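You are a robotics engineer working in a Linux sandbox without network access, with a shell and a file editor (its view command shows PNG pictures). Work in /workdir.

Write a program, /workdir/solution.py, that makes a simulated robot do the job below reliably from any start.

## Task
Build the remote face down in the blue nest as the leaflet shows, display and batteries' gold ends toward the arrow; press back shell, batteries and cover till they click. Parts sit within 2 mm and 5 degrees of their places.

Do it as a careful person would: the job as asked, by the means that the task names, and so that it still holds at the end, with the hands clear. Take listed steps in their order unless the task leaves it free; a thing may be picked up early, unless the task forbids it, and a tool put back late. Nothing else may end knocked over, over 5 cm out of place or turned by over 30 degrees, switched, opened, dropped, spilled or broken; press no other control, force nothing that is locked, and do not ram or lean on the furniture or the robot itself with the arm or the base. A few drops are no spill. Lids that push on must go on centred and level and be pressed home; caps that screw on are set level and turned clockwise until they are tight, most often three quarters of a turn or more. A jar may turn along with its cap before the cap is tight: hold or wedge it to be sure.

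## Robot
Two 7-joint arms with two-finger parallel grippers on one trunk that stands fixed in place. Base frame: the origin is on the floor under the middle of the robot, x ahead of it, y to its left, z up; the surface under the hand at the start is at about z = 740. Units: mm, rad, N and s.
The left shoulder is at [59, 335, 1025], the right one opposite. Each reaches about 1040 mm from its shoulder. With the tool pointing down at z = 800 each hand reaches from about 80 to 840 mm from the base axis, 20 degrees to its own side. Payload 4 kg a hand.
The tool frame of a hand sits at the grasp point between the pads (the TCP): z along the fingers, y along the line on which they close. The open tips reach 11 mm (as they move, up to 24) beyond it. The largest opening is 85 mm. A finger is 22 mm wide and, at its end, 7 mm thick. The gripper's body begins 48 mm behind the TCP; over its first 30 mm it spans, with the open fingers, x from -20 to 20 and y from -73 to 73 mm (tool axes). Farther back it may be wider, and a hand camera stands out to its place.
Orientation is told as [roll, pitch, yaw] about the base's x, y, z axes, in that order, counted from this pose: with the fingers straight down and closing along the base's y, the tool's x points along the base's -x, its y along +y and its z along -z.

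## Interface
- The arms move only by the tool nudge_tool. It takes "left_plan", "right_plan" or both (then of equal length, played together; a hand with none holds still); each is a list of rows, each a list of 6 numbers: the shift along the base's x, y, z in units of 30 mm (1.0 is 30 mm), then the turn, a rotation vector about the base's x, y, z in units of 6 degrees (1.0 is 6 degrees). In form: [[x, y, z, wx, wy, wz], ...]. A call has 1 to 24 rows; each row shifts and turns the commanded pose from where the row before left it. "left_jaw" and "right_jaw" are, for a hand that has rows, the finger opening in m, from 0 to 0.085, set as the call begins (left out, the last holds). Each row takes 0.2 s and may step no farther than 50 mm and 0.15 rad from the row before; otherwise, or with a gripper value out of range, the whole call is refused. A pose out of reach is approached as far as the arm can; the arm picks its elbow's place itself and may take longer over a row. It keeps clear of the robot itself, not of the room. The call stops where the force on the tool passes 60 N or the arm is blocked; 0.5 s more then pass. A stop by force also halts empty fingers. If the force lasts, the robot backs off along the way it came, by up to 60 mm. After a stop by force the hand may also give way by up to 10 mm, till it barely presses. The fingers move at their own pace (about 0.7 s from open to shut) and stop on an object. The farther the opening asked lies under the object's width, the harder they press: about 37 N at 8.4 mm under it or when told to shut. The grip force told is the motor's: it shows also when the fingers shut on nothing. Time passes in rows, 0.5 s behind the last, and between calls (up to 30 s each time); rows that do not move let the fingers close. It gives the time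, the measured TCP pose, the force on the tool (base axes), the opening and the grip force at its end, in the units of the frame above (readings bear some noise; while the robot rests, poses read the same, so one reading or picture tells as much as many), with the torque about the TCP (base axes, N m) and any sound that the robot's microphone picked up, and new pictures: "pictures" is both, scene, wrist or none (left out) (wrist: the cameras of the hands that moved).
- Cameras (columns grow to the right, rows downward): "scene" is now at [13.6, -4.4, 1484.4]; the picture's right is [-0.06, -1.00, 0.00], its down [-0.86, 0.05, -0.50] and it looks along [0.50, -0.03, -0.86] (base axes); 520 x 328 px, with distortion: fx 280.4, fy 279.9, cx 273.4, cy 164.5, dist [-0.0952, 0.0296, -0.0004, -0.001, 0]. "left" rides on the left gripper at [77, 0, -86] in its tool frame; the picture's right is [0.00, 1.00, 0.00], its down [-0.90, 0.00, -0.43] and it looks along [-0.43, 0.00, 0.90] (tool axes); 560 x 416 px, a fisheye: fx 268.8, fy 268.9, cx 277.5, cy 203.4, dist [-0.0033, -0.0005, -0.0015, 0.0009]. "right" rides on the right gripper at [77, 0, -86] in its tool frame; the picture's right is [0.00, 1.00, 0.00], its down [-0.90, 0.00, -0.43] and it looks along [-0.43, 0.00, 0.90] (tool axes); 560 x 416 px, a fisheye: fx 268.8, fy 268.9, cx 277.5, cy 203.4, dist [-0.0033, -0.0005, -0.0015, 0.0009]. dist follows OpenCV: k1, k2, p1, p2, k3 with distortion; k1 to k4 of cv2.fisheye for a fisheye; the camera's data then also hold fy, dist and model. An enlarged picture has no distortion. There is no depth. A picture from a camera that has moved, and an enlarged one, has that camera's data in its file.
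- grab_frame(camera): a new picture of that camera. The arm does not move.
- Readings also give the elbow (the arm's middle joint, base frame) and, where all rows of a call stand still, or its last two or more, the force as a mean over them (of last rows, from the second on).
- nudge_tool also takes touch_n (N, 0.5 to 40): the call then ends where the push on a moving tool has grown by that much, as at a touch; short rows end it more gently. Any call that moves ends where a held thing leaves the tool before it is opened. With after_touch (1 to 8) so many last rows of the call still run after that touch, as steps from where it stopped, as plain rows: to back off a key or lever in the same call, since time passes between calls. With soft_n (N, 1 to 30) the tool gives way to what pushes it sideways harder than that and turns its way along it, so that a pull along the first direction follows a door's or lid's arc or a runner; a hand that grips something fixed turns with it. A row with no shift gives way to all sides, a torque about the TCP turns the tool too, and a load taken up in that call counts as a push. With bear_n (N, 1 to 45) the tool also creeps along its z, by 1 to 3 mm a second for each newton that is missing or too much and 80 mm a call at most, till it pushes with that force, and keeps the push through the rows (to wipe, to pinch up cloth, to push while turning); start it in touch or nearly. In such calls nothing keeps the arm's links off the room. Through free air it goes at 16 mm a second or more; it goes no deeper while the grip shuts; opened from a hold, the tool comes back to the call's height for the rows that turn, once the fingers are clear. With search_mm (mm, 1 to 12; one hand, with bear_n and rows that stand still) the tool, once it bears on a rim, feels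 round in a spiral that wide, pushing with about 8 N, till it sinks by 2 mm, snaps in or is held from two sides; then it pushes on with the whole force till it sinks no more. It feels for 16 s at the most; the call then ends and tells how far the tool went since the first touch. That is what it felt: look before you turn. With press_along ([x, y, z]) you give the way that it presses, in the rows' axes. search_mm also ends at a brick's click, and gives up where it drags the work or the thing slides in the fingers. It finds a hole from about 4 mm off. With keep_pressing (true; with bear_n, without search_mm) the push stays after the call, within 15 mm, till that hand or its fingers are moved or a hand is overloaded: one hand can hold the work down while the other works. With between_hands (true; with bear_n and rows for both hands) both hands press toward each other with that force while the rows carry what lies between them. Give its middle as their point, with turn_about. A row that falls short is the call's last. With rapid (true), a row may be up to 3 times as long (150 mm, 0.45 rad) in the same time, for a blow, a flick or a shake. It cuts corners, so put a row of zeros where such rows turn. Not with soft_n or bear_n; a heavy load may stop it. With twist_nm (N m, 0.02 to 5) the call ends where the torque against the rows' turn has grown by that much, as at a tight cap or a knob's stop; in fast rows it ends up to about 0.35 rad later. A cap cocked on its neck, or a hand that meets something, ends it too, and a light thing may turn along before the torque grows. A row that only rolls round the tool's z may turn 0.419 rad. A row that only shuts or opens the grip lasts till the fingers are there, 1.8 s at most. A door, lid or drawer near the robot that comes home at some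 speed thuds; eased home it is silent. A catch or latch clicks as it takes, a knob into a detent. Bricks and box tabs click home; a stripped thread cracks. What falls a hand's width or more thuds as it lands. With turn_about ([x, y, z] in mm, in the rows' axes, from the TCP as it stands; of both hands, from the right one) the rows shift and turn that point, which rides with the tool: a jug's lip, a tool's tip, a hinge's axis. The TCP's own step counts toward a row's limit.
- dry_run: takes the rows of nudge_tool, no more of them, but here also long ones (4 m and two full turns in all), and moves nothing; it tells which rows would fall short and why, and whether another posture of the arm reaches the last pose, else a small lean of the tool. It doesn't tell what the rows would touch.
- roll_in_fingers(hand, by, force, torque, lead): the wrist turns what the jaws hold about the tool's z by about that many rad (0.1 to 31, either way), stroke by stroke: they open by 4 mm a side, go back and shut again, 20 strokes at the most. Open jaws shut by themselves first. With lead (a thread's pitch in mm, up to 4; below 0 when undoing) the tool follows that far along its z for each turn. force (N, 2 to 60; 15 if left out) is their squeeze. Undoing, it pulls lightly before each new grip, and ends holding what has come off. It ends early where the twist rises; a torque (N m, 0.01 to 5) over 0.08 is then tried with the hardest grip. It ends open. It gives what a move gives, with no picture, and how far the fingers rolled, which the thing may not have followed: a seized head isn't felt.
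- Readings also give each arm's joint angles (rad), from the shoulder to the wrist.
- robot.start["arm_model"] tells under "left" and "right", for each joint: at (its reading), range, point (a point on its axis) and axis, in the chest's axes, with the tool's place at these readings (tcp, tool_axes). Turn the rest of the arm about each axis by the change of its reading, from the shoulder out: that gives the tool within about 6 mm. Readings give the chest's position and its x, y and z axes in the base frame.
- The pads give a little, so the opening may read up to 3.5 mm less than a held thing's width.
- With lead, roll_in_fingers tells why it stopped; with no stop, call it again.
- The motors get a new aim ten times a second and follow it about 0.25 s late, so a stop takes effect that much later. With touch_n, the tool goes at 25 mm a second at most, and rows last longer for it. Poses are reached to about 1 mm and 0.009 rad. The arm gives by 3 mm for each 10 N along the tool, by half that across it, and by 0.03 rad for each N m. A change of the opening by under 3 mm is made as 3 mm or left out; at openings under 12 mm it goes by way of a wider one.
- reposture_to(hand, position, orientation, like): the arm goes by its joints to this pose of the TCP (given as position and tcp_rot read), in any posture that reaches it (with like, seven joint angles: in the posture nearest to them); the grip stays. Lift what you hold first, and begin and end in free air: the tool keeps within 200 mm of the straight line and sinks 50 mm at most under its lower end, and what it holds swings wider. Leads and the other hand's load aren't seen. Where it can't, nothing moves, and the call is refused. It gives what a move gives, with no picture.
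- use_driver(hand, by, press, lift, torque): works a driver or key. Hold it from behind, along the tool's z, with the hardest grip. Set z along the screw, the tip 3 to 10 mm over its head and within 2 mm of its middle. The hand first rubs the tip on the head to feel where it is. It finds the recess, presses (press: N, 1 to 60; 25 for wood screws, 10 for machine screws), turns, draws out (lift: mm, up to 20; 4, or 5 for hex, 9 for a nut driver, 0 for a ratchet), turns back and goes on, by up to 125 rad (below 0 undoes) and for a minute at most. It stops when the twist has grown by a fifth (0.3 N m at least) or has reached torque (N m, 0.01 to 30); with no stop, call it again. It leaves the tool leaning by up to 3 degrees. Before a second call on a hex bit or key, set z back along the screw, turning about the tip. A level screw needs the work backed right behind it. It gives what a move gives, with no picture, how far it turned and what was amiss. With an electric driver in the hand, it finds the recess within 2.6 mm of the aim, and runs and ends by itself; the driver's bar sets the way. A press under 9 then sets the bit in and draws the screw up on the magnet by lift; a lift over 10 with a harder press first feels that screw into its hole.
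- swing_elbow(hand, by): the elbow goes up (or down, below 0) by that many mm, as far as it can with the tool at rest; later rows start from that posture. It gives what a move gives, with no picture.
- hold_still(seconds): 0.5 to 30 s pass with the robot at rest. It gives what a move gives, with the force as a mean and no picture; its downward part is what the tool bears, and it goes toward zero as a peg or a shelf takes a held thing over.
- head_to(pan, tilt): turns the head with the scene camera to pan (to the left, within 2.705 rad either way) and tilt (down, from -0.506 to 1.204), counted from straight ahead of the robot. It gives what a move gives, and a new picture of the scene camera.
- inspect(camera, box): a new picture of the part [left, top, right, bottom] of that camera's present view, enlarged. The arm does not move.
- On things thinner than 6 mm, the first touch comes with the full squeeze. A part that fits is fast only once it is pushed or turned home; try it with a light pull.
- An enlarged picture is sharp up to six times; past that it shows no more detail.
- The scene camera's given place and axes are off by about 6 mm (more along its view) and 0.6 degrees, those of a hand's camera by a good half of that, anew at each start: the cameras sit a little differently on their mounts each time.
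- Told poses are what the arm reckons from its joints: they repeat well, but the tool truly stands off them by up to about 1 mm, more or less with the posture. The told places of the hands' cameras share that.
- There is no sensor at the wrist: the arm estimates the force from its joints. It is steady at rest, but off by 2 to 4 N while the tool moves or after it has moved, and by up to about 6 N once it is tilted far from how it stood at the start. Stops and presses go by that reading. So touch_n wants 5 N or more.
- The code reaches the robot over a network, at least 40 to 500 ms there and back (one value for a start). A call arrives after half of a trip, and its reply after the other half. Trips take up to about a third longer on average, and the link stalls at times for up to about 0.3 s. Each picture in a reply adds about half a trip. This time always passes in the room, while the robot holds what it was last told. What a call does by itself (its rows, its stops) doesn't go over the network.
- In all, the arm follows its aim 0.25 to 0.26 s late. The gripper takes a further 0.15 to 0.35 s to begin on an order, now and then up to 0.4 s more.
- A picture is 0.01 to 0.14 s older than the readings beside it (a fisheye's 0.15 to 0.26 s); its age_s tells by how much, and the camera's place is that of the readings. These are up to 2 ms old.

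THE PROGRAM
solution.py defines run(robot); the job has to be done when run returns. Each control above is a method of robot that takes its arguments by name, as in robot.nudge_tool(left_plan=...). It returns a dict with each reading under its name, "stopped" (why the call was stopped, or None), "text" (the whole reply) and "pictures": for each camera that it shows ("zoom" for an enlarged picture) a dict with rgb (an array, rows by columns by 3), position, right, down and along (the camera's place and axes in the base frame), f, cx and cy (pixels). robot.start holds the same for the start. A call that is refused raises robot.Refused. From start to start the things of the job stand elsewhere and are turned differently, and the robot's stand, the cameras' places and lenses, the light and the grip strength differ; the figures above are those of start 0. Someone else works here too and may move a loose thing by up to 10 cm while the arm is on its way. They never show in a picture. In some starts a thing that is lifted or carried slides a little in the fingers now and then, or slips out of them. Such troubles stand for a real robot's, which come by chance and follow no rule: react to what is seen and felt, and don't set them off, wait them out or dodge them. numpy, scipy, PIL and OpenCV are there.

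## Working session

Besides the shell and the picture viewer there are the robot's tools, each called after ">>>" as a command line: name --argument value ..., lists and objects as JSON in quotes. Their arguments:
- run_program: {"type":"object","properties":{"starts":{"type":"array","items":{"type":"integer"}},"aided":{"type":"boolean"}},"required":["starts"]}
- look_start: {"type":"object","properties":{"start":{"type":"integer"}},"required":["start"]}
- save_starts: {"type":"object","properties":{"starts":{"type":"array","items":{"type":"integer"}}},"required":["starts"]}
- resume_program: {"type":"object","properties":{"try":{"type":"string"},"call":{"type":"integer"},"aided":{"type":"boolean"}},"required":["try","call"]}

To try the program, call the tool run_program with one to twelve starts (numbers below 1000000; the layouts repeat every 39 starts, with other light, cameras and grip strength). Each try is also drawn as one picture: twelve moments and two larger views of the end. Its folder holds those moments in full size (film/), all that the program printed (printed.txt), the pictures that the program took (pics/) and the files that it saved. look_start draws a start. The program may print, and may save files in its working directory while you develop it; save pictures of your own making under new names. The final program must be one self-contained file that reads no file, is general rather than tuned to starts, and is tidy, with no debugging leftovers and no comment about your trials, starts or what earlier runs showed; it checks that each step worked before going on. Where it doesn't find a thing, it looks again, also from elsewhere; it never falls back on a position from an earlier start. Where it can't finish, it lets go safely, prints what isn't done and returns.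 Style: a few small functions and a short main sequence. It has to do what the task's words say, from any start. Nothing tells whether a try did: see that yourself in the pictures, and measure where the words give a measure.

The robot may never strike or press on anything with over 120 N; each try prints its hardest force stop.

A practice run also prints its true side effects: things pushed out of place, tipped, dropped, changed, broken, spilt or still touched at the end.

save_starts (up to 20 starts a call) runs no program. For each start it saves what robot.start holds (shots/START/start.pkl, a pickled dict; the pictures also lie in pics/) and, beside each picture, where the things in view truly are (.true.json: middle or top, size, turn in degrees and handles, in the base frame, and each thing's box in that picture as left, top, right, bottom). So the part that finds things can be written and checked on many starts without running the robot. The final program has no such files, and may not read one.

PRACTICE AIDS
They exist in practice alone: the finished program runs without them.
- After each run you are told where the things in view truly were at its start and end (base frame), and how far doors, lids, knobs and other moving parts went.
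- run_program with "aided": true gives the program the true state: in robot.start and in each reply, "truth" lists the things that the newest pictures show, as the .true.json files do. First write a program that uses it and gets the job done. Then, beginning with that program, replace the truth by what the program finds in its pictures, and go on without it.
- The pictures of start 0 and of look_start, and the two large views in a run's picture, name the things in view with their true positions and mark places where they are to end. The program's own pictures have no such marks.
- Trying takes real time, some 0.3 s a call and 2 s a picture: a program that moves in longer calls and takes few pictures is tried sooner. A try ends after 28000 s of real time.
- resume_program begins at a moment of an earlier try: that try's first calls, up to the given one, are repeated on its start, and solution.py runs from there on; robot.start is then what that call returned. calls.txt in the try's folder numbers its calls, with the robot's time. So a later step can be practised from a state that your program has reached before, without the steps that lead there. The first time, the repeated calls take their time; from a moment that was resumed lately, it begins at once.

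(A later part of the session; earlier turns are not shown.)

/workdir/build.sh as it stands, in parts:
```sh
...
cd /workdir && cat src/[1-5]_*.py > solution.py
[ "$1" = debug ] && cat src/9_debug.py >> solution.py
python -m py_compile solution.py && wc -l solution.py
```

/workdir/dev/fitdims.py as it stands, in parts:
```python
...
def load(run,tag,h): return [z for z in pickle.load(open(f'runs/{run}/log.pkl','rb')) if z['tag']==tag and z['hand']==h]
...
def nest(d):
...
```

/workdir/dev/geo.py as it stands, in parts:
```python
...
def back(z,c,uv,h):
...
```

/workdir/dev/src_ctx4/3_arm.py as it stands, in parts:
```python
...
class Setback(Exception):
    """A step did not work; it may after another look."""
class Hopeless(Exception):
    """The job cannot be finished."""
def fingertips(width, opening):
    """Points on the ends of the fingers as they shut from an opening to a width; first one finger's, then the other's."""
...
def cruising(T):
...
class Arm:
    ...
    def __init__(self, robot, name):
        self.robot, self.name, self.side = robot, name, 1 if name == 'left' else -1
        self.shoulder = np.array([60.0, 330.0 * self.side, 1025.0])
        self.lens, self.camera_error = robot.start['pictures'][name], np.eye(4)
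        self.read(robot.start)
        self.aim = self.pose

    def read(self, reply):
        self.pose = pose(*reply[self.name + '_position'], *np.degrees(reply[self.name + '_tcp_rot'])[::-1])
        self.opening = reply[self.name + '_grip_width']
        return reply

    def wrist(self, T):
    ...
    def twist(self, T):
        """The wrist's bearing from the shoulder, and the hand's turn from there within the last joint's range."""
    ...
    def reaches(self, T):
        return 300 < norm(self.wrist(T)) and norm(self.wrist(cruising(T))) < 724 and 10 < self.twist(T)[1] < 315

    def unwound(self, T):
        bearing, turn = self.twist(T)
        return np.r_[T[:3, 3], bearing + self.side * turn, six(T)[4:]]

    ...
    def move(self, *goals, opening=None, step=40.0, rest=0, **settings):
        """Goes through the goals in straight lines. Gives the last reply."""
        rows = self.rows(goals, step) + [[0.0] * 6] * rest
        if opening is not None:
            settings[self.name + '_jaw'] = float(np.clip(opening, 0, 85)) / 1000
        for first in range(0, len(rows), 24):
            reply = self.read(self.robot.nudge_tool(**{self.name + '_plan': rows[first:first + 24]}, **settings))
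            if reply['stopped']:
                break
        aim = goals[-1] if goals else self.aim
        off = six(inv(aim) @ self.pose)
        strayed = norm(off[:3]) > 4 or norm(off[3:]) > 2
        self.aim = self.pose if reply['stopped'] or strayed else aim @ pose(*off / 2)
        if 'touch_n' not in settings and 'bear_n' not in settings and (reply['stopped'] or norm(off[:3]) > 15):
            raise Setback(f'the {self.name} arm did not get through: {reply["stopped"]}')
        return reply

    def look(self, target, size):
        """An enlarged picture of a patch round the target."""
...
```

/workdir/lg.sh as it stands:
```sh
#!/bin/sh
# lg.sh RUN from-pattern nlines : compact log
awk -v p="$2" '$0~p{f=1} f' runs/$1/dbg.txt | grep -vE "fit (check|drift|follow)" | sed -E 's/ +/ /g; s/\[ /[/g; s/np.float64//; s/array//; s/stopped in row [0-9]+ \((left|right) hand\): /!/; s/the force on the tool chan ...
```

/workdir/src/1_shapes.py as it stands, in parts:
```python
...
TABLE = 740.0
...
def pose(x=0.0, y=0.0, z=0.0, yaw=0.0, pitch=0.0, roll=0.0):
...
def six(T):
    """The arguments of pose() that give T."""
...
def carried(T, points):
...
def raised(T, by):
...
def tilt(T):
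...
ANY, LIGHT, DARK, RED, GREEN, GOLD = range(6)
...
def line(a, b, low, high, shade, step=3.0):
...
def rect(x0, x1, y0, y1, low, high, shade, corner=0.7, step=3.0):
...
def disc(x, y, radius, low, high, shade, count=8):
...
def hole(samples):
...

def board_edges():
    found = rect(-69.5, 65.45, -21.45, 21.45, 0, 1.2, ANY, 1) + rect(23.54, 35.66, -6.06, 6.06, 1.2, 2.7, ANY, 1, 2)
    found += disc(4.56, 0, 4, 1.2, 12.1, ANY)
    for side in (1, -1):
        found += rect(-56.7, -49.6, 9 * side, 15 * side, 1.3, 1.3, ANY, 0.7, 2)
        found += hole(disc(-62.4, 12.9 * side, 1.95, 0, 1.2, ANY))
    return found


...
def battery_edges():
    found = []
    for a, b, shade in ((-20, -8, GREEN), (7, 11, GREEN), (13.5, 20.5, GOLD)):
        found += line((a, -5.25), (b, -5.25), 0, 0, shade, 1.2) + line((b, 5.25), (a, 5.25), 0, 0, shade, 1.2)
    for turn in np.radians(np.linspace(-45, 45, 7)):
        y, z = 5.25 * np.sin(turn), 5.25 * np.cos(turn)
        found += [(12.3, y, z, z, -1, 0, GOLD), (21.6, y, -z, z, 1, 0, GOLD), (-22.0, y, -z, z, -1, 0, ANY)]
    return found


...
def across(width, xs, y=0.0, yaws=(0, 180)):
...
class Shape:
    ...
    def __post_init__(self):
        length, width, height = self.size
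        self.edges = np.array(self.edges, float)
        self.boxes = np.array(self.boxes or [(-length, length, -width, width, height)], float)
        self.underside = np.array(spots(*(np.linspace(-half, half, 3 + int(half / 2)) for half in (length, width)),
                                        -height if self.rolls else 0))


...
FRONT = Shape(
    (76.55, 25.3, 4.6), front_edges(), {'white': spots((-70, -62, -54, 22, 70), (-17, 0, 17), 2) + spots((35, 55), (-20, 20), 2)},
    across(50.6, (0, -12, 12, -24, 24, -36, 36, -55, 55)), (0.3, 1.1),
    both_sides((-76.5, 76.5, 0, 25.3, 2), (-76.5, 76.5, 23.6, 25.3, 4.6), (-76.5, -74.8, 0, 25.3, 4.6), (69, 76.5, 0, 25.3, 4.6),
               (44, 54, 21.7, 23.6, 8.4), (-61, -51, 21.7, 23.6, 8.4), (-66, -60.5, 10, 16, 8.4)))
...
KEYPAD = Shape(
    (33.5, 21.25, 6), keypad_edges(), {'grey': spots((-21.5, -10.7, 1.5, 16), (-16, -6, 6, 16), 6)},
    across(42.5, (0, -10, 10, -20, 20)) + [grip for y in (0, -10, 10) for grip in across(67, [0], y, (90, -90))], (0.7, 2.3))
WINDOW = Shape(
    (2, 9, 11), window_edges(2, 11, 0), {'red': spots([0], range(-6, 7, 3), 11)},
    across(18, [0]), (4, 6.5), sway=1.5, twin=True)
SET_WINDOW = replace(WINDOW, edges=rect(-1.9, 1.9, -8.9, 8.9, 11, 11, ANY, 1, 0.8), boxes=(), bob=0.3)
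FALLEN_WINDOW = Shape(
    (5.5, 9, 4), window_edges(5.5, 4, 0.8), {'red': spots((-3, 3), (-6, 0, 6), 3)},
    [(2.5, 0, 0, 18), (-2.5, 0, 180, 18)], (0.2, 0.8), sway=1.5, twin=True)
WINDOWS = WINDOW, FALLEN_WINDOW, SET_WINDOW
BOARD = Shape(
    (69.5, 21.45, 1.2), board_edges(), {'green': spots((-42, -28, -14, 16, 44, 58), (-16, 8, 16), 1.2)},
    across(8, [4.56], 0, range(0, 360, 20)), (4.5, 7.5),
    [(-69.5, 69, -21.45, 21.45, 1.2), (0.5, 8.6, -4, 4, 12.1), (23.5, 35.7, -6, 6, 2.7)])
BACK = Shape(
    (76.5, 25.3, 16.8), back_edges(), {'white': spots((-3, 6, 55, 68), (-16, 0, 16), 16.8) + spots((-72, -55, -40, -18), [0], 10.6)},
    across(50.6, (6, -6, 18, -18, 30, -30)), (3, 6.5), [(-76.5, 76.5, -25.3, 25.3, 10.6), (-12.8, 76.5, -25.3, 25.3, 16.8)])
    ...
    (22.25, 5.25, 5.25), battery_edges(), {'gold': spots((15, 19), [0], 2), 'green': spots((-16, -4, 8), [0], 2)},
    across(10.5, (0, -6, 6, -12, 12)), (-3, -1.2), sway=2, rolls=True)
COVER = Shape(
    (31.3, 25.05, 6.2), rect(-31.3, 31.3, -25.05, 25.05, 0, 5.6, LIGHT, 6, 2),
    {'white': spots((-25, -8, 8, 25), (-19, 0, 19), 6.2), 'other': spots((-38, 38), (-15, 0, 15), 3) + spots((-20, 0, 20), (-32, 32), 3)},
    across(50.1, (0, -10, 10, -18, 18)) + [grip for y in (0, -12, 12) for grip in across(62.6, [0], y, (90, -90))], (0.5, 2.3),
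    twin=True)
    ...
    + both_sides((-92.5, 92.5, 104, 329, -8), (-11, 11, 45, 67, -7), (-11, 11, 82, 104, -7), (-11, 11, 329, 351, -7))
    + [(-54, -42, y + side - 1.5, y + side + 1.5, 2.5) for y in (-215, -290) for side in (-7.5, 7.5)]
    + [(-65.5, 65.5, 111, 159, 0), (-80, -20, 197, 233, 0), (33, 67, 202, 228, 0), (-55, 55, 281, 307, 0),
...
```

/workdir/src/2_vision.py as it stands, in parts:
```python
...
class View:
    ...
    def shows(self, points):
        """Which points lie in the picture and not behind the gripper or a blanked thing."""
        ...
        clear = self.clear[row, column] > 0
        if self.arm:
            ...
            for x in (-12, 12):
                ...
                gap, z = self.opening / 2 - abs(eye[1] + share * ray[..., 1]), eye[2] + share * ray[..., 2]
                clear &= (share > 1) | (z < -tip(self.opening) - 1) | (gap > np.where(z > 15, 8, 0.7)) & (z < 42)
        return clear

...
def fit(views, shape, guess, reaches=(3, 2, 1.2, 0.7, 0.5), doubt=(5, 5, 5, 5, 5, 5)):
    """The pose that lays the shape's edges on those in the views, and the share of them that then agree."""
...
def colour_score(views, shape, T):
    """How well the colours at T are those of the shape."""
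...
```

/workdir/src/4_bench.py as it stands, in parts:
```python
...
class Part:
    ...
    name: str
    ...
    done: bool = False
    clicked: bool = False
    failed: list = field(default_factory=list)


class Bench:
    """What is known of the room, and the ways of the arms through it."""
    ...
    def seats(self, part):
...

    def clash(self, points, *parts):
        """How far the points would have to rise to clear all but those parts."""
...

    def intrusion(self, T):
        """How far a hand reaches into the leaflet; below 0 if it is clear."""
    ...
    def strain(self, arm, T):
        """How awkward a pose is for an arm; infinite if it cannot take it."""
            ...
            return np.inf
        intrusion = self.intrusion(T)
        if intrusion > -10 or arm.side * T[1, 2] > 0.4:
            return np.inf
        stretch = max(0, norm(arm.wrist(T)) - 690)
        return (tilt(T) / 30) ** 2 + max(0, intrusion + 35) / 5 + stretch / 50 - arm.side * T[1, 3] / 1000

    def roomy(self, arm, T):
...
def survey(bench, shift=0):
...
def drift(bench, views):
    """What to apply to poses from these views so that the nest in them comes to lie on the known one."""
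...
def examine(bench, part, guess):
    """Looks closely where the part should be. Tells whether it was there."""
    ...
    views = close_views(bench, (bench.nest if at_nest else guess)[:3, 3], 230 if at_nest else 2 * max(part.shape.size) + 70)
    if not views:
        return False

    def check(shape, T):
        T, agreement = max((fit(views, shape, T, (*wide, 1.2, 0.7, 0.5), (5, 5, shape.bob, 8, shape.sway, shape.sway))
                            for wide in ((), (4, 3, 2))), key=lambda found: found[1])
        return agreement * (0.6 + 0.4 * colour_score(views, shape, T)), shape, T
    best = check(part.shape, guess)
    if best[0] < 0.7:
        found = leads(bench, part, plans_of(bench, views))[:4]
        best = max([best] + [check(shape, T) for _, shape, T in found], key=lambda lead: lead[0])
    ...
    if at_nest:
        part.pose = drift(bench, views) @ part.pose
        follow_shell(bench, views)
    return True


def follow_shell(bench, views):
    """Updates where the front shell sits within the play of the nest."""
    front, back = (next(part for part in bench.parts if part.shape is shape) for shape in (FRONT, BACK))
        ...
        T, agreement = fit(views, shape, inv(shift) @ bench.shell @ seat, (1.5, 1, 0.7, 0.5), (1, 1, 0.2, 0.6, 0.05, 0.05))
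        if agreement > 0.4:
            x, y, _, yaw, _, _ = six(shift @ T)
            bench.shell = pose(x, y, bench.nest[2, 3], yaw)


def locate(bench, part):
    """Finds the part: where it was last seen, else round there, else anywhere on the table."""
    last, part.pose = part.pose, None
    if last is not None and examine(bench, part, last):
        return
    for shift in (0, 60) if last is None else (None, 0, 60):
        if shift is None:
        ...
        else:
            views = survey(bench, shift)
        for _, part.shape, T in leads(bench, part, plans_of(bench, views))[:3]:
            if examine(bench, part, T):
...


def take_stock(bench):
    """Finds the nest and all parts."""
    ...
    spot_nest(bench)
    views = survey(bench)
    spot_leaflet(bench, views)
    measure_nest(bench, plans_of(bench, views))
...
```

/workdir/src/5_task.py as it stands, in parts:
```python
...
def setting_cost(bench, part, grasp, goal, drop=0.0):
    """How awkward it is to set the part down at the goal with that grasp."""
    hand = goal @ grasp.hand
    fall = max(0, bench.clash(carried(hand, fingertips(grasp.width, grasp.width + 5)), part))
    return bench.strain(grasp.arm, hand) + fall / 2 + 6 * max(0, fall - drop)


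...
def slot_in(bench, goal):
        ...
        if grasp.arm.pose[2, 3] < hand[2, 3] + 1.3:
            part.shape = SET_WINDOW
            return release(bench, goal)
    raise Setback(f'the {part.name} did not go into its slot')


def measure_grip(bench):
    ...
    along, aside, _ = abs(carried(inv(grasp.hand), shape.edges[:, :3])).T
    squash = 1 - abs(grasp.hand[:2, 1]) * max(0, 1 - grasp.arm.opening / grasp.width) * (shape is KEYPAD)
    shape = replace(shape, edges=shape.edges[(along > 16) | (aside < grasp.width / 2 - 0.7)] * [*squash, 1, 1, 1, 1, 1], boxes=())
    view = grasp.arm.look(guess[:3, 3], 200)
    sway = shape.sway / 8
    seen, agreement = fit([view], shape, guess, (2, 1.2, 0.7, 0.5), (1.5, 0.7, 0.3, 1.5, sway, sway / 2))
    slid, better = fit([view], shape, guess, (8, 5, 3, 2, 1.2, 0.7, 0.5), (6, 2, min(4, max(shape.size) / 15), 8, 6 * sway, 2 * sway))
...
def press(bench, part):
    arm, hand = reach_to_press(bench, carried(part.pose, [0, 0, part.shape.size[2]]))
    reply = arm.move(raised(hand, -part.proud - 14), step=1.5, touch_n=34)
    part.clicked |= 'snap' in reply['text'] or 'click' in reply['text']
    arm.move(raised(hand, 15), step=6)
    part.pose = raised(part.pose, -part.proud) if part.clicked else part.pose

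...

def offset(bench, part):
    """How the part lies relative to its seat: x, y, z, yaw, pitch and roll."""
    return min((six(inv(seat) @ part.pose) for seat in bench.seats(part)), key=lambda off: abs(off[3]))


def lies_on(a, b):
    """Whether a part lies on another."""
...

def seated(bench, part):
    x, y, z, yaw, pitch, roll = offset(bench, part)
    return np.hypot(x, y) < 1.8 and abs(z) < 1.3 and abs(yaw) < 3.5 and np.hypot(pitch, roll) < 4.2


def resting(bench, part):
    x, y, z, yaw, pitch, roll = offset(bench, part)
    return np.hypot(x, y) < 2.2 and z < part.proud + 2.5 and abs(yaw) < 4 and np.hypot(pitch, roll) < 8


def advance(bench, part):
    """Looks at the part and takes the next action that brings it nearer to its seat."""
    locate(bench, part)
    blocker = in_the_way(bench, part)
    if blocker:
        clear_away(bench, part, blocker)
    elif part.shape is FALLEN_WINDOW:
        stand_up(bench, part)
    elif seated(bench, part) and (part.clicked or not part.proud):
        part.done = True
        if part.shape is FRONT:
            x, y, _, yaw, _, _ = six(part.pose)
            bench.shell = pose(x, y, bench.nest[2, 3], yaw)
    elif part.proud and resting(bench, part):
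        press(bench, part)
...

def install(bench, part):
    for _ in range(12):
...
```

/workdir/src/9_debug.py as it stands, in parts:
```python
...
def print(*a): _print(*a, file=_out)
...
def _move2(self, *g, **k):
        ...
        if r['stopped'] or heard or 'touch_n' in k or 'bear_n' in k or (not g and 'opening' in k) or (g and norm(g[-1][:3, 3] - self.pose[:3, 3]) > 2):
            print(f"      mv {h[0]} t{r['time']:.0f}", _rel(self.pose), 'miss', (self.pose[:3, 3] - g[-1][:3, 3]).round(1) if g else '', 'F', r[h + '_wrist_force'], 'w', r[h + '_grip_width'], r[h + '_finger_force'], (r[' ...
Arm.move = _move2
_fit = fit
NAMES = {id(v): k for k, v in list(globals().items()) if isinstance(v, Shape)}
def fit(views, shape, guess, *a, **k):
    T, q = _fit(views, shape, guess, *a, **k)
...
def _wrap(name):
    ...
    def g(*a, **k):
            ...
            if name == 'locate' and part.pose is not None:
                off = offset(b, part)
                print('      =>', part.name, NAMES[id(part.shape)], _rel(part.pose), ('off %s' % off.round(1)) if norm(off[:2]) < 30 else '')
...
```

```bash
cd /workdir && cp -r src dev/src_ctx5 && python - <<'EOF'
import re
def sub(path, pairs):
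    s=open(path).read()
    for a,b in pairs:
        assert s.count(a)==1,(path,a,s.count(a))
        s=s.replace(a,b)
    open(path,'w').write(s)

sub('src/1_shapes.py',[
('''    for a, b, shade in ((-20, -8, GREEN), (7, 11, GREEN), (13.5, 20.5, GOLD)):
        found += line((a, -5.25), (b, -5.25), 0, 0, shade, 1.2) + line((b, 5.25), (a, 5.25), 0, 0, shade, 1.2)
    for turn in np.radians(np.linspace(-45, 45, 7)):
        y, z = 5.25 * np.sin(turn), 5.25 * np.cos(turn)
        found += [(12.3, y, z, z, -1, 0, GOLD), (21.6, y, -z, z, 1, 0, GOLD), (-22.0, y, -z, z, -1, 0, ANY)]
''','''    for a, b, shade in ((-21, -8, GREEN), (6, 9.5, GREEN), (11.5, 18.5, GOLD)):
        found += line((a, -5.2), (b, -5.2), 0, 0, shade, 1.2) + line((b, 5.2), (a, 5.2), 0, 0, shade, 1.2)
    for turn in np.radians(np.linspace(-50, 50, 9)):
        y, z = 5.2 * np.sin(turn), 5.2 * np.cos(turn)
        found += [(11.15, y, z, z, -1, 0, GOLD), (20.7, y, z, z, 1, 0, GOLD), (-21.2, y, z, z, -1, 0, GREEN)]
'''),
('''def board_edges():
    found = rect(-69.5, 65.45, -21.45, 21.45, 0, 1.2, ANY, 1) + rect(23.54, 35.66, -6.06, 6.06, 1.2, 2.7, ANY, 1, 2)
    found += disc(4.56, 0, 4, 1.2, 12.1, ANY)
    for side in (1, -1):
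        found += rect(-56.7, -49.6, 9 * side, 15 * side, 1.3, 1.3, ANY, 0.7, 2)
        found += hole(disc(-62.4, 12.9 * side, 1.95, 0, 1.2, ANY))
    return found
''','''def component_edges(step):
    found = rect(23.54, 35.66, -6.06, 6.06, 1.2, 2.7, ANY, 1, step) + disc(4.56, 0, 4, 1.2, 12.1, ANY, 16 // step)
    return found + [s for side in (1, -1) for s in rect(-56.7, -49.6, 9 * side, 15 * side, 1.3, 1.3, ANY, 0.7, step)]


def board_edges():
    holes = [s for side in (1, -1) for s in hole(disc(-62.4, 12.9 * side, 1.95, 0, 1.2, ANY))]
    return rect(-69.5, 65.45, -21.45, 21.45, 0, 1.2, ANY, 1) + component_edges(2) + holes
'''),
('''SET_WINDOW = replace(WINDOW, edges=rect(-1.9, 1.9, -8.9, 8.9, 11, 11, ANY, 1, 0.8), boxes=(), bob=0.3)
''',''),
('WINDOWS = WINDOW, FALLEN_WINDOW, SET_WINDOW','WINDOWS = WINDOW, FALLEN_WINDOW'),
('across(10.5, (0, -6, 6, -12, 12))','across(10.5, (0, -12, 12, -18.5, 18.5))'),
('''    twin=True)

# What is fixed''','''    twin=True)

# In their seats, the outlines of these parts merge with their neighbours' and only their tops tell where they are.
IN_PLACE = {
    WINDOW: replace(WINDOW, edges=rect(-1.9, 1.9, -8.9, 8.9, 11, 11, ANY, 1, 0.8), bob=0.3),
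    BOARD: replace(BOARD, edges=component_edges(1)),
    COVER: replace(COVER, edges=rect(-31.3, 31.3, -25.05, 25.05, 5.6, 5.6, LIGHT, 6, 2), colours={}, bob=1, sway=1)}

# What is fixed'''),
('self.boxes = np.array(self.boxes or [(-length, length, -width, width, height)], float)',
 'self.boxes = np.array(self.boxes if len(self.boxes) else [(-length, length, -width, width, height)], float)'),
('(-54, -42, y + side - 1.5, y + side + 1.5, 2.5) for y in (-215, -290) for side in (-7.5, 7.5)',
 '(-54, -42, y + side - 1.2, y + side + 1.2, 4.7) for y in (-215.7, -290.7) for side in (-6.9, 6.9)'),
])

sub('src/2_vision.py',[
('(gap > np.where(z > 15, 8, 0.7))','(gap > np.where(z > 15, min(8, self.opening / 8), 0.7))'),
])

sub('src/3_arm.py',[
('''        self.lens, self.camera_error = robot.start['pictures'][name], np.eye(4)
''','''        self.lens, self.camera_error, self.clicks = robot.start['pictures'][name], np.eye(4), 0
'''),
('''        self.opening = reply[self.name + '_grip_width']
''','''        self.opening = reply[self.name + '_grip_width']
        self.clicks += 'snap' in reply['text'] or 'click' in reply['text']
'''),
('''    def unwound(self, T):''','''    def elbow(self, T):
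        """Where the elbow will be: it swings outward when the hand leans that way or is little twisted."""
        reach = norm(self.wrist(T))
        axis = self.wrist(T) / reach
        out = np.cross([0, 0, self.side], axis) / norm(axis[:2])
        up = np.cross(axis, out) * self.side
        swing = 0.35 * np.arctan2(T[:3, 2] @ out, T[:3, 2] @ up) + np.radians(21 - 0.18 * self.twist(T)[1])
        along = (421 ** 2 - 314 ** 2 + reach ** 2) / (2 * reach)
        return self.shoulder + along * axis + np.sqrt(421 ** 2 - along ** 2) * (np.cos(swing) * up + np.sin(swing) * out)

    def unwound(self, T):'''),
('''        strayed = norm(off[:3]) > 4 or norm(off[3:]) > 2
        self.aim = self.pose if reply['stopped'] or strayed else aim @ pose(*off / 2)
        if 'touch_n' not in settings and 'bear_n' not in settings and (reply['stopped'] or norm(off[:3]) > 15):
''','''        feeling = 'touch_n' in settings or 'bear_n' in settings
        if reply['stopped'] or 'bear_n' in settings or not feeling and (norm(off[:3]) > 4 or norm(off[3:]) > 2):
            self.aim = self.pose
        else:
            self.aim = aim if feeling else aim @ pose(*off / 2)
        if not feeling and (reply['stopped'] or norm(off[:3]) > 15):
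'''),
])

sub('src/4_bench.py',[
('''    clicked: bool = False
''','''    clicked: bool = False
    tries: int = 0
'''),
('''        intrusion = self.intrusion(T)
        if intrusion > -10 or arm.side * T[1, 2] > 0.4:
            return np.inf
        stretch = max(0, norm(arm.wrist(T)) - 690)
        return (tilt(T) / 30) ** 2 + max(0, intrusion + 35) / 5 + stretch / 50 - arm.side * T[1, 3] / 1000
''','''        intrusion, wall = self.intrusion(T), 615 - arm.side * (arm.elbow(T)[1] - self.nest[1, 3])
        if intrusion > -10 or wall < 70 or arm.side * T[1, 2] > 0.4:
            return np.inf
        tight = max(0, intrusion + 35) / 5 + max(0, 130 - wall) / 15 + max(0, norm(arm.wrist(T)) - 690) / 50
        return (tilt(T) / 30) ** 2 + tight - arm.side * T[1, 3] / 1000
'''),
('''    def clash(self, points, *parts):''','''    def offset(self, part, T):
        """How a pose lies relative to the part's seat: x, y, z, yaw, pitch and roll."""
        return min((six(inv(seat) @ T) for seat in self.seats(part)), key=lambda off: abs(off[3]))

    def set_shell(self, T):
        x, y, _, yaw, _, _ = six(T)
        self.shell = pose(x, y, self.nest[2, 3], yaw)

    def clash(self, points, *parts):'''),
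('''    def check(shape, T):
        T, agreement = max((fit(views, shape, T, (*wide, 1.2, 0.7, 0.5), (5, 5, shape.bob, 8, shape.sway, shape.sway))
                            for wide in ((), (4, 3, 2))), key=lambda found: found[1])
        return agreement * (0.6 + 0.4 * colour_score(views, shape, T)), shape, T
    best = check(part.shape, guess)
''','''    def check(shape, T):
        seen = IN_PLACE.get(shape, shape) if norm(bench.offset(part, T)[:4]) < 3 else shape
        T, agreement = max((fit(views, seen, T, (*wide, 1.2, 0.7, 0.5), (5, 5, seen.bob, 8, seen.sway, seen.sway))
                            for wide in ((), (4, 3, 2))), key=lambda found: found[1])
        return agreement * (0.6 + 0.4 * colour_score(views, seen, T)), shape, T
    best = check(part.shape, guess)
'''),
('''        part.pose = drift(bench, views) @ part.pose
        follow_shell(bench, views)
    return True
''','''        part.pose = drift(bench, views) @ part.pose
    return True
'''),
('''    if not views:
        return False

''','''    if not views:
        return False
    if at_nest and part.shape not in (BACK, COVER):
        follow_shell(bench, views)

'''),
('''    """Updates where the front shell sits within the play of the nest."""''','''    """Updates where the front shell sits within the play of the nest. If it is gone, the work begins anew."""'''),
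('''        if agreement > 0.4:
            x, y, _, yaw, _, _ = six(shift @ T)
            bench.shell = pose(x, y, bench.nest[2, 3], yaw)
''','''        if agreement > 0.38:
            bench.set_shell(shift @ T)
        elif not back.done:
            for part in bench.parts:
                part.pose, part.done = None if part.done and part is not front else part.pose, False
            raise Setback('the front shell has left the nest')
'''),
('''    last, part.pose = part.pose, None
    if last is not None and examine(bench, part, last):
        return
''','''    last = part.pose
    if last is not None and examine(bench, part, last):
        return
    part.pose = None
'''),
])

sub('src/5_task.py',[
('''    hand = goal @ grasp.hand
    fall = max(0, bench.clash(carried(hand, fingertips(grasp.width, grasp.width + 5)), part))
    return bench.strain(grasp.arm, hand) + fall / 2 + 6 * max(0, fall - drop)
''','''    hand = goal @ grasp.hand
    falls = [max(0, bench.clash(finger, part)) for finger in np.split(carried(hand, fingertips(grasp.width, grasp.width + 5)), 2)]
    return bench.strain(grasp.arm, hand) + max(falls) / 2 + 6 * max(0, max(falls) - drop) + 10 * max(0, np.ptp(falls) - 0.8)
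'''),
('''            part.shape = SET_WINDOW
''',''),
('''    squash = 1 - abs(grasp.hand[:2, 1]) * max(0, 1 - grasp.arm.opening / grasp.width) * (shape is KEYPAD)
    shape = replace(shape, edges=shape.edges[(along > 16) | (aside < grasp.width / 2 - 0.7)] * [*squash, 1, 1, 1, 1, 1], boxes=())
    view = grasp.arm.look(guess[:3, 3], 200)
''','''    squash = 1 - abs(grasp.hand[:2, 1]) * max(0, 1 - grasp.arm.opening / grasp.width) * (shape is KEYPAD)
    view = grasp.arm.look(guess[:3, 3], 200)
    free = ((along > 16) | (aside < grasp.width / 2 - 0.7)) & view.shows(carried(guess, shape.edges[:, [0, 1, 3]]))
    shape = replace(shape, edges=shape.edges[free] * [*squash, 1, 1, 1, 1, 1])
'''),
('''    reply = arm.move(raised(hand, -part.proud - 14), step=1.5, touch_n=34)
    part.clicked |= 'snap' in reply['text'] or 'click' in reply['text']
    arm.move(raised(hand, 15), step=6)
''','''    clicks = arm.clicks
    arm.move(raised(hand, -10), step=2, touch_n=7)
    arm.move(rest=10, bear_n=38, press_along=[0, 0, -1])
    arm.move(raised(hand, 15), step=6)
    part.clicked |= arm.clicks > clicks
'''),
('''def offset(bench, part):
    """How the part lies relative to its seat: x, y, z, yaw, pitch and roll."""
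    return min((six(inv(seat) @ part.pose) for seat in bench.seats(part)), key=lambda off: abs(off[3]))


''',''),
('''def seated(bench, part):
    x, y, z, yaw, pitch, roll = offset(bench, part)
    return np.hypot(x, y) < 1.8 and abs(z) < 1.3 and abs(yaw) < 3.5 and np.hypot(pitch, roll) < 4.2


def resting(bench, part):
    x, y, z, yaw, pitch, roll = offset(bench, part)
    return np.hypot(x, y) < 2.2 and z < part.proud + 2.5 and abs(yaw) < 4 and np.hypot(pitch, roll) < 8
''','''def resting(bench, part):
    """Whether the part lies on its seat, ready to be pressed."""
    x, y, z, yaw, pitch, roll = bench.offset(part, part.pose)
    return np.hypot(x, y) < 2.2 and z < part.proud + 2.5 and abs(yaw) < 4 + 2 * part.shape.rolls and np.hypot(pitch, roll) < 8


def seated(bench, part):
    x, y, z, yaw, pitch, roll = bench.offset(part, part.pose)
    if part.proud:
        return part.clicked and resting(bench, part) and z < part.proud / 2 + 1.5
    return np.hypot(x, y) < 1.8 and abs(z) < 1.3 and abs(yaw) < 3.5 and np.hypot(pitch, roll) < 4.2
'''),
('''    elif seated(bench, part) and (part.clicked or not part.proud):
        part.done = True
        if part.shape is FRONT:
            x, y, _, yaw, _, _ = six(part.pose)
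            bench.shell = pose(x, y, bench.nest[2, 3], yaw)
''','''    elif seated(bench, part):
        part.done = True
        if part.shape in (FRONT, BACK):
            bench.set_shell(part.pose)
'''),
])
s=open('src/5_task.py').read()
s=s[:s.index('def install(bench, part):')]+'''def attempt(bench, action, *things):
    """Runs an action. Tells whether it went through."""
    try:
        action(bench, *things)
    except (Setback, bench.robot.Refused) as setback:
        print('Setback:', setback)
        return False
    return True


def build(bench):
    if not any(attempt(bench, take_stock, shift) for shift in (0, 45, -45)):
        raise Hopeless('not everything was found')
    while part := next((part for part in bench.parts if not part.done), None):
        part.tries += 1
        if part.tries > 14:
            raise Hopeless(f'the {part.name} would not go in')
        if attempt(bench, recover):
            attempt(bench, advance, part)


def withdraw(bench):
    """Lets go of what is still held and takes the hands away."""
    if not attempt(bench, recover):
        attempt(bench, lower, bench.held[0].pose)
    for arm in bench.arms if bench.nest is not None else ():
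        attempt(bench, Bench.park, arm)


def run(robot):
    bench = Bench(robot)
    try:
        build(bench)
    except Hopeless as reason:
        print('Giving up:', reason)
    withdraw(bench)
    missing = [part.name for part in bench.parts if not part.done]
    print('Not in place: ' + ', '.join(missing) if missing else 'The remote is built.')
'''
open('src/5_task.py','w').write(s)
sub('src/4_bench.py',[('def take_stock(bench):','def take_stock(bench, shift):'),('    views = survey(bench)\n','    views = survey(bench, shift)\n')])
sub('src/9_debug.py',[('off = offset(b, part)','off = b.offset(part, part.pose)'),
("NAMES = {id(v): k for k, v in list(globals().items()) if isinstance(v, Shape)}","NAMES = {id(v): k for k, v in list(globals().items()) if isinstance(v, Shape)}\nNAMES.update({id(v): NAMES[id(k)] for k, v in IN_PLACE.items()})"),
("r['text'][:300] if 'search_mm' in k else ''","r['text'][:300].replace(chr(10), '|') if 'bear_n' in k else ''")])
EOF
./build.sh debug; grep -n "heard\|click\|snap" -i runs/035_start3/dbg.txt | head -5; python - <<'EOF'
import pickle
s=pickle.load(open('/workdir/shots/0/start.pkl','rb')); print(s.keys()); print('snap' in s['text'], 'click' in s['text'])
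EOF
```

```text
1334 solution.py
221:      mv l t510 [ 0.6 -0.4 45.  -0.  -0.4 -0.1] miss [ 0.8 -0.1 14.3] F [-5.4, 4.8, 24.7] w 0.0 27.8  ['heard: snap'] 
310:      mv l t680 [-46.7  11.3  42.2 180.   -0.1   0. ] miss [ 1.2 -0.4 13.3] F [-5.7, 5.1, 27.4] w 0.0 27.9  ['heard: snap'] 
443:      mv l t897 [-46.4 -12.4  42.1  -0.1   0.1   0.1] miss [ 0.5 -0.8 12.6] F [-6.6, 2.9, 23.6] w 0.0 27.9  ['heard: snap'] 
dict_keys(['stopped', 'text', 'time', 'left_position', 'left_tcp_rot', 'left_wrist_force', 'left_wrist_torque', 'left_grip_width', 'left_finger_force', 'left_joint angles', 'left_elbow', 'right_position', 'right_tcp_rot', 'right_wrist_force', 'right_wrist_torque', 'right_grip_width', 'right_finger_force', 'right_joint angles', 'right_elbow', 'chest position', 'chest axes', 'head pan, tilt', 'pictures', 'arm_model'])
False False
```

```bash
cd /workdir && python - <<'EOF'
def sub(path, pairs):
    s=open(path).read()
    for a,b in pairs:
        assert s.count(a)==1,(path,a,s.count(a))
        s=s.replace(a,b)
    open(path,'w').write(s)
sub('src/3_arm.py',[("        return 300 < norm(self.wrist(T)) and norm(self.wrist(cruising(T))) < 724 and 10 < self.twist(T)[1] < 315",
"        return all(300 < norm(self.wrist(way)) < 724 for way in (T, cruising(T))) and 10 < self.twist(T)[1] < 315")])
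sub('src/4_bench.py',[("[:4]) < 3 else shape","[:4]) < 4 else shape")])
sub('src/5_task.py',[("""    if not attempt(bench, recover):
        attempt(bench, lower, bench.held[0].pose)
""","""    if not attempt(bench, recover) and bench.held:
        _, grasp = bench.held
        below = grasp.arm.aim @ inv(grasp.hand)
        attempt(bench, lower, raised(below, TABLE - below[2, 3]))
""")])
EOF
cat > dev/ed.py <<'EOF'
def sub(path, pairs):
    path='/workdir/src/'+path
    s=open(path).read()
    for a,b in pairs:
        assert s.count(a)==1,(path,a,s.count(a))
        s=s.replace(a,b)
    open(path,'w').write(s)
EOF
./build.sh debug
nproc
```

```text
1336 solution.py
2
```

>>> run_program --starts '[2,3,25,30,26,1]'

```text
start 2: the program did not end by itself; ended at 72 s after 36 calls; force stops 0; side effects: none; picture: runs/036_start2/film.png
truly, at the start (base frame, mm): front shell middle [478.0, 120.0, 744.0], turned -163.0 degrees; rubber keypad middle [678.0, 401.0, 743.0], turned -80.0 degrees; display middle [674.0, 221.0, 754.0], turned -84.0 degrees; circuit board middle [662.0, 87.0, 751.0], turned -88.0 degrees; infrared window middle [697.0, -254.0, 749.0], turned -82.0 degrees; back shell middle [469.0, -110.0, 751.0], turned -82.0 degrees; small battery middle [577.0, -206.0, 757.0], turned -90.0 degrees; small battery middle [577.0, -281.0, 757.0], turned -90.0 degrees; battery cover middle [475.0, -338.0, 743.0], turned -136.0 degrees; leaflet middle [865.0, 55.0, 873.0], turned -88.0 degrees
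truly, at the end (base frame, mm): front shell middle [478.0, 120.0, 744.0], turned -163.0 degrees; rubber keypad middle [678.0, 401.0, 743.0], turned -80.0 degrees; display middle [674.0, 221.0, 754.0], turned -84.0 degrees; circuit board middle [662.0, 87.0, 751.0], turned -88.0 degrees; infrared window middle [697.0, -254.0, 749.0], turned -82.0 degrees; back shell middle [469.0, -110.0, 751.0], turned -82.0 degrees; small battery middle [577.0, -206.0, 757.0], turned -90.0 degrees; small battery middle [577.0, -281.0, 757.0], turned -90.0 degrees; battery cover middle [475.0, -338.0, 743.0], turned -136.0 degrees; leaflet middle [865.0, 55.0, 873.0], turned -88.0 degrees

start 3: the program ran to its end; ended at 666 s after 308 calls; force stops 0; side effects: none; picture: runs/036_start3/film.png
truly, at the start (base frame, mm): front shell middle [582.0, 267.0, 756.0], turned -143.0 degrees; rubber keypad middle [475.0, 235.0, 743.0], turned -7.0 degrees; display middle [679.0, 325.0, 754.0], turned -86.0 degrees; circuit board middle [551.0, 432.0, 750.0], turned 131.0 degrees; infrared window middle [609.0, -139.0, 749.0], turned -92.0 degrees; back shell middle [496.0, 35.0, 751.0], turned -107.0 degrees; small battery middle [577.0, -106.0, 757.0], turned -90.0 degrees; small battery middle [577.0, -181.0, 757.0], turned -90.0 degrees; battery cover middle [524.0, -273.0, 743.0], turned 173.0 degrees
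truly, at the end (base frame, mm): front shell middle [625.0, 110.0, 756.0], turned -90.0 degrees; rubber keypad middle [612.0, 110.0, 754.0], turned -90.0 degrees; display middle [670.0, 109.0, 755.0], turned -90.0 degrees; circuit board middle [624.0, 109.0, 763.0], turned -90.0 degrees; back shell middle [625.0, 110.0, 765.0], turned -90.0 degrees; small battery middle [577.0, -106.0, 757.0], turned -90.0 degrees; small battery middle [577.0, -181.0, 757.0], turned -90.0 degrees; battery cover middle [524.0, -273.0, 743.0], turned 173.0 degrees
Not in place: back shell, first battery, second battery, bat

start 25: the program ran to its end; ended at 513 s after 230 calls; force stops 0; side effects: none; picture: runs/036_start25/film.png
truly, at the start (base frame, mm): front shell middle [593.0, 290.0, 753.0], turned 121.0 degrees; rubber keypad middle [497.0, 50.0, 743.0], turned -108.0 degrees; display middle [725.0, 225.0, 754.0], turned -90.0 degrees; circuit board middle [772.0, 314.0, 750.0], turned 152.0 degrees; infrared window middle [710.0, -272.0, 746.0], turned -94.0 degrees; back shell middle [485.0, -222.0, 749.0], turned 11.0 degrees; small battery middle [627.0, -206.0, 757.0], turned -90.0 degrees; small battery middle [627.0, -281.0, 757.0], turned -90.0 degrees; battery cover middle [492.0, -64.0, 743.0], turned -52.0 degrees
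truly, at the end (base frame, mm): front shell middle [675.0, 10.0, 756.0], turned -90.0 degrees; rubber keypad middle [662.0, 10.0, 754.0], turned -90.0 degrees; display middle [721.0, 10.0, 755.0], turned -89.0 degrees; circuit board middle [772.0, 314.0, 750.0], turned 152.0 degrees; infrared window middle [419.0, 0.0, 745.0], turned 90.0 degrees; back shell middle [485.0, -222.0, 749.0], turned 11.0 degrees; small battery middle [627.0, -206.0, 757.0], turned -90.0 degrees; small battery middle [627.0, -281.0, 757.0], turned -90.0 degrees; battery cover middle [492.0, -64.0, 743.0], turned -52.0 degrees
Not in place: infrared window, circuit board, back shell, fi

start 30: the program ran to its end; ended at 592 s after 299 calls; force stops 0; side effects: none; picture: runs/036_start30/film.png
truly, at the start (base frame, mm): front shell middle [480.0, 250.0, 746.0], turned 148.0 degrees; rubber keypad middle [456.0, 21.0, 743.0], turned 54.0 degrees; display middle [675.0, 275.0, 754.0], turned -90.0 degrees; circuit board middle [615.0, 432.0, 752.0], turned 12.0 degrees; infrared window middle [624.0, -225.0, 749.0], turned -109.0 degrees; back shell middle [625.0, -75.0, 753.0], turned -90.0 degrees; small battery middle [577.0, -156.0, 757.0], turned -90.0 degrees; small battery middle [577.0, -231.0, 757.0], turned -90.0 degrees; battery cover middle [503.0, -163.0, 745.0], turned 24.0 degrees
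truly, at the end (base frame, mm): front shell middle [625.0, 60.0, 756.0], turned -90.0 degrees; rubber keypad middle [612.0, 60.0, 754.0], turned -90.0 degrees; display middle [670.0, 60.0, 755.0], turned -90.0 degrees; circuit board middle [624.0, 60.0, 763.0], turned -90.0 degrees; infrared window middle [698.0, 60.0, 759.0], turned -90.0 degrees; back shell middle [625.0, 60.0, 765.0], turned -90.0 degrees; small battery middle [577.0, -156.0, 757.0], turned -90.0 degrees; small battery middle [577.0, -231.0, 757.0], turned -90.0 degrees; battery cover middle [503.0, -163.0, 745.0], turned 24.0 degrees
Not in place: back shell, first battery, second battery, bat

start 26: the program ran to its end; ended at 682 s after 321 calls; force stops 0; side effects: none; picture: runs/036_start26/film.png
truly, at the start (base frame, mm): front shell middle [450.0, 209.0, 744.0], turned -38.0 degrees; rubber keypad middle [503.0, 342.0, 745.0], turned 147.0 degrees; display middle [676.0, 379.0, 754.0], turned -93.0 degrees; circuit board middle [647.0, 467.0, 758.0], turned -108.0 degrees; infrared window middle [630.0, -98.0, 749.0], turned -78.0 degrees; back shell middle [640.0, 52.0, 754.0], turned -80.0 degrees; small battery middle [577.0, -56.0, 757.0], turned -90.0 degrees; small battery middle [577.0, -131.0, 757.0], turned -90.0 degrees; battery cover middle [730.0, -257.0, 743.0], turned 26.0 degrees
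truly, at the end (base frame, mm): front shell middle [625.0, 160.0, 756.0], turned -90.0 degrees; rubber keypad middle [612.0, 160.0, 754.0], turned -90.0 degrees; display middle [670.0, 160.0, 755.0], turned -90.0 degrees; circuit board middle [624.0, 160.0, 763.0], turned -90.0 degrees; infrared window middle [697.0, 160.0, 759.0], turned 90.0 degrees; back shell middle [625.0, 160.0, 765.0], turned -90.0 degrees; small battery middle [577.0, -56.0, 757.0], turned -90.0 degrees; small battery middle [577.0, -131.0, 757.0], turned -90.0 degrees; battery cover middle [730.0, -257.0, 743.0], turned 26.0 degrees
Not in place: back shell, first battery, second battery, bat

start 1: the program ran to its end; ended at 706 s after 325 calls; force stops 0; side effects: none; picture: runs/036_start1/film.png
truly, at the start (base frame, mm): front shell middle [598.0, 213.0, 756.0], turned -88.0 degrees; rubber keypad middle [619.0, 80.0, 755.0], turned -144.0 degrees; display middle [675.0, 276.0, 754.0], turned -89.0 degrees; circuit board middle [496.0, 43.0, 746.0], turned 12.0 degrees; infrared window middle [640.0, -235.0, 749.0], turned -99.0 degrees; back shell middle [625.0, -75.0, 753.0], turned -90.0 degrees; small battery middle [577.0, -156.0, 757.0], turned -90.0 degrees; small battery middle [577.0, -231.0, 757.0], turned -90.0 degrees; battery cover middle [743.0, -228.0, 746.0], turned -15.0 degrees
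truly, at the end (base frame, mm): front shell middle [625.0, 61.0, 756.0], turned -90.0 degrees; rubber keypad middle [612.0, 60.0, 754.0], turned -90.0 degrees; display middle [670.0, 60.0, 755.0], turned -90.0 degrees; circuit board middle [624.0, 61.0, 763.0], turned -90.0 degrees; infrared window middle [697.0, 60.0, 759.0], turned 90.0 degrees; back shell middle [625.0, 61.0, 765.0], turned -90.0 degrees; small battery middle [577.0, -156.0, 757.0], turned -90.0 degrees; small battery middle [577.0, -231.0, 757.0], turned -90.0 degrees; battery cover middle [743.0, -228.0, 746.0], turned -15.0 degrees
Not in place: back shell, first battery, second battery, bat
```

```bash
cd /workdir; ls runs/036_start2; cat runs/036_start2/printed.txt | tail; tail -3 runs/036_start2/calls.txt | cut -c1-300; ./lg.sh 036_start3 "insert back" 30 420
```

```text
calls.txt
film
film.png
pics
printed.txt
solution.py
34 65.1 s nudge_tool
35 68.7 s nudge_tool
36 72.3 s nudge_tool
```

```bash
cd /workdir && ls -la runs/036_start2 runs/036_start2/pics | head -40; ./lg.sh 036_start3 "pick back" 30 420; free -m; dmesg 2>/dev/null | tail -3
```

```text
runs/036_start2:
total 1324
drwxr-xr-x  4 agent agent    4096 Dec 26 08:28 .
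drwxr-xr-x 71 agent agent    4096 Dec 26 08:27 ..
-rw-r--r--  1 agent agent     700 Jan  1  1970 calls.txt
drwxr-xr-x  2 agent agent    4096 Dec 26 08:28 film
-rw-r--r--  1 agent agent 1267954 Jan  1  1970 film.png
drwxr-xr-x  2 agent agent    4096 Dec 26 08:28 pics
-rw-r--r--  1 agent agent       0 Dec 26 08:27 printed.txt
-rw-r--r--  1 agent agent   65040 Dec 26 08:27 solution.py

runs/036_start2/pics:
total 6112
drwxr-xr-x 2 agent agent   4096 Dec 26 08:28 .
drwxr-xr-x 4 agent agent   4096 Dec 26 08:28 ..
-rw-r--r-- 1 agent agent    273 Jan  1  1970 000_left.json
-rw-r--r-- 1 agent agent 292346 Jan  1  1970 000_left.png
-rw-r--r-- 1 agent agent    274 Jan  1  1970 000_right.json
-rw-r--r-- 1 agent agent 264209 Jan  1  1970 000_right.png
-rw-r--r-- 1 agent agent    269 Jan  1  1970 000_scene.json
-rw-r--r-- 1 agent agent 244489 Jan  1  1970 000_scene.png
-rw-r--r-- 1 agent agent    271 Jan  1  1970 003_scene.json
-rw-r--r-- 1 agent agent 245979 Jan  1  1970 003_scene.png
-rw-r--r-- 1 agent agent    192 Jan  1  1970 004_zoom.json
-rw-r--r-- 1 agent agent 252952 Jan  1  1970 004_zoom.png
-rw-r--r-- 1 agent agent    193 Jan  1  1970 007_zoom.json
-rw-r--r-- 1 agent agent 370324 Jan  1  1970 007_zoom.png
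-rw-r--r-- 1 agent agent    195 Jan  1  1970 010_zoom.json
-rw-r--r-- 1 agent agent 383179 Jan  1  1970 010_zoom.png
-rw-r--r-- 1 agent agent    197 Jan  1  1970 012_zoom.json
-rw-r--r-- 1 agent agent 415213 Jan  1  1970 012_zoom.png
-rw-r--r-- 1 agent agent    195 Jan  1  1970 015_zoom.json
-rw-r--r-- 1 agent agent 393064 Jan  1  1970 015_zoom.png
-rw-r--r-- 1 agent agent    197 Jan  1  1970 019_zoom.json
-rw-r--r-- 1 agent agent 336270 Jan  1  1970 019_zoom.png
-rw-r--r-- 1 agent agent    198 Jan  1  1970 021_zoom.json
-rw-r--r-- 1 agent agent 336070 Jan  1  1970 021_zoom.png
-rw-r--r-- 1 agent agent    196 Jan  1  1970 024_zoom.json
-rw-r--r-- 1 agent agent 361086 Jan  1  1970 024_zoom.png
-rw-r--r-- 1 agent agent    196 Jan  1  1970 026_zoom.json
pick back shell ('left', ([-6., 0., 24., -0., 0., -0.]), 50.6, (0.1))
 fit pick BACK [55] q0.86 [-128.4 -75.1 -9.5 -17.4 -1. -1.4] d [0.8 0.5 0. 0. -0. -0. ]
 mv l t415 [-134.7 -72.7 13.2 -17.5 -0.7 -1.3] miss [-0.3 0. -0.4] F [1.0, 0.9, 2.6] w 57.1 0.0 
 mv l t417 [-134.6 -72.6 13.7 -17.6 -1.2 -1.1] miss F [1.3, 1.2, 2.1] w 50.4 18.0 
insert 
 fit measure_grip BACK [56] q0.89 [-0.2 -1.4 32.4 0.1 0.2 -0.3] d [-0.3 -0.4 0.1 -0.1 0.2 -0.1]
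 fit measure_grip BACK [56] q0.88 [-0.4 -1.5 32.3 -0. 0.6 -1. ] d [-0.4 -0.5 -0.1 -0.1 0.6 -0.8]
 fit measure_grip BACK [57] q0.90 [0.1 -0.4 17.5 0. 0.2 -0.5] d [0.1 0.2 -0.1 -0. -0.1 -0.1]
 fit measure_grip BACK [57] q0.88 [0. -0.4 17.2 0. 0.6 -0.9] d [0.1 0.1 -0.5 -0.1 0.4 -0.5]
 mv l t428 [-5.7 -0.4 28.9 -0.1 -0.3 0.6] miss [0.3 -0.3 2.2] F [-0.2, 2.4, 5.8] w 50.4 18.0 
 mv l t430 [-5.7 -0.4 27. -0.1 -0.3 0.6] miss F [0.7, 1.7, 1.6] w 55.9 0.0 
locate back shell 
 => back shell BACK [-0.1 -0.6 5.5 0.1 0.3 -0.1] off [-0.1 -0.3 0.9 0.1 0.3 -0.1]
press back shell 
 mv l t445 [0.7 -0.8 46.6 0.1 -0.3 0. ] miss [0.7 -0.2 10. ] F [0.9, 2.1, 3.9] w 0.0 27.8 !touch
 mv l t448 [1. -0.6 44.9 0.2 -0.3 0. ] miss F [-8.9, 7.7, 37.4] w 0.0 28.0 ['heard: snap'] time: 447.6|left_position: [626.0, 108.7, 796.9]|left_tcp_rot: [0.0, -0.005, 0.007]|left_wrist_force: [-8.9, 7.7, 37.4]|left_mean force: [-6.97, 6.68, 31.24]|left_wrist_torque: [-0.06, 0.64, 0.15]|left_grip_width: 0.0|left_finger_force: 28.0|left_joint angles: [0.099, 1.033, -0.609, 1.169, 0.585, 1.
 mv l t449 [1.2 -0.6 45.2 -0.1 0. -0.1] miss [1.2 -0. -16.4] F [1.3, 1.7, 12.6] w 0.0 28.1 
Setback: the left arm did not get through: None
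locate back shell 
 mv l t451 [41.6 -35.6 82.4 8.1 0.3 0.2] miss [-2.7 0.2 -6.6] F [1.0, 2.1, 1.9] w 85.2 0.1 
 => back shell BACK [-0.4 -0.2 4.5 0. 0.2 -0.1] off [-0.4 0. -0.1 0. 0.2 -0.1]
press back shell 
 mv l t462 [0.2 0.2 45.3 0.2 0. -0.1] miss [0.6 0.4 9.7] F [0.3, 0.8, 2.6] w 0.0 27.7 !touch
 mv l t465 [0.7 -0.2 44.9 0.2 -0.4 -0.1] miss F [-10.8, 7.1, 38.0] w 0.0 28.1 time: 465.4|left_position: [625.7, 109.1, 796.9]|left_tcp_rot: [-0.002, -0.007, 0.007]|left_wrist_force: [-10.8, 7.1, 38.0]|left_mean force: [-8.49, 5.84, 30.89]|left_wrist_torque: [0.15, 0.58, 0.15]|left_grip_width: 0.0|left_finger_force: 28.1|left_joint angles: [0.098, 1.03, -0.604, 1.175, 0.581, 
 mv l t467 [1.1 -0.3 45.2 -0.2 -0.3 0. ] miss [1.5 -0.1 -15.4] F [-1.6, 2.9, 14.3] w 0.0 27.4 
Setback: the left arm did not get through: None
locate back shell 
 mv l t470 [41.6 -35.6 80.6 8.4 0.4 -0.2] miss [-2.7 0.2 -8.4] F [0.2, 0.3, 0.1] w 84.8 0.0 
 => back shell BACK [-0.2 -0.2 4.5 0.1 0.3 -0.1] off [-0.2 0.1 -0.1 0.1 0.3 -0.1]
press back shell 
               total        used        free      shared  buff/cache   available
Mem:            3984         333        3576          13         295        3650
Swap:              0           0           0
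```

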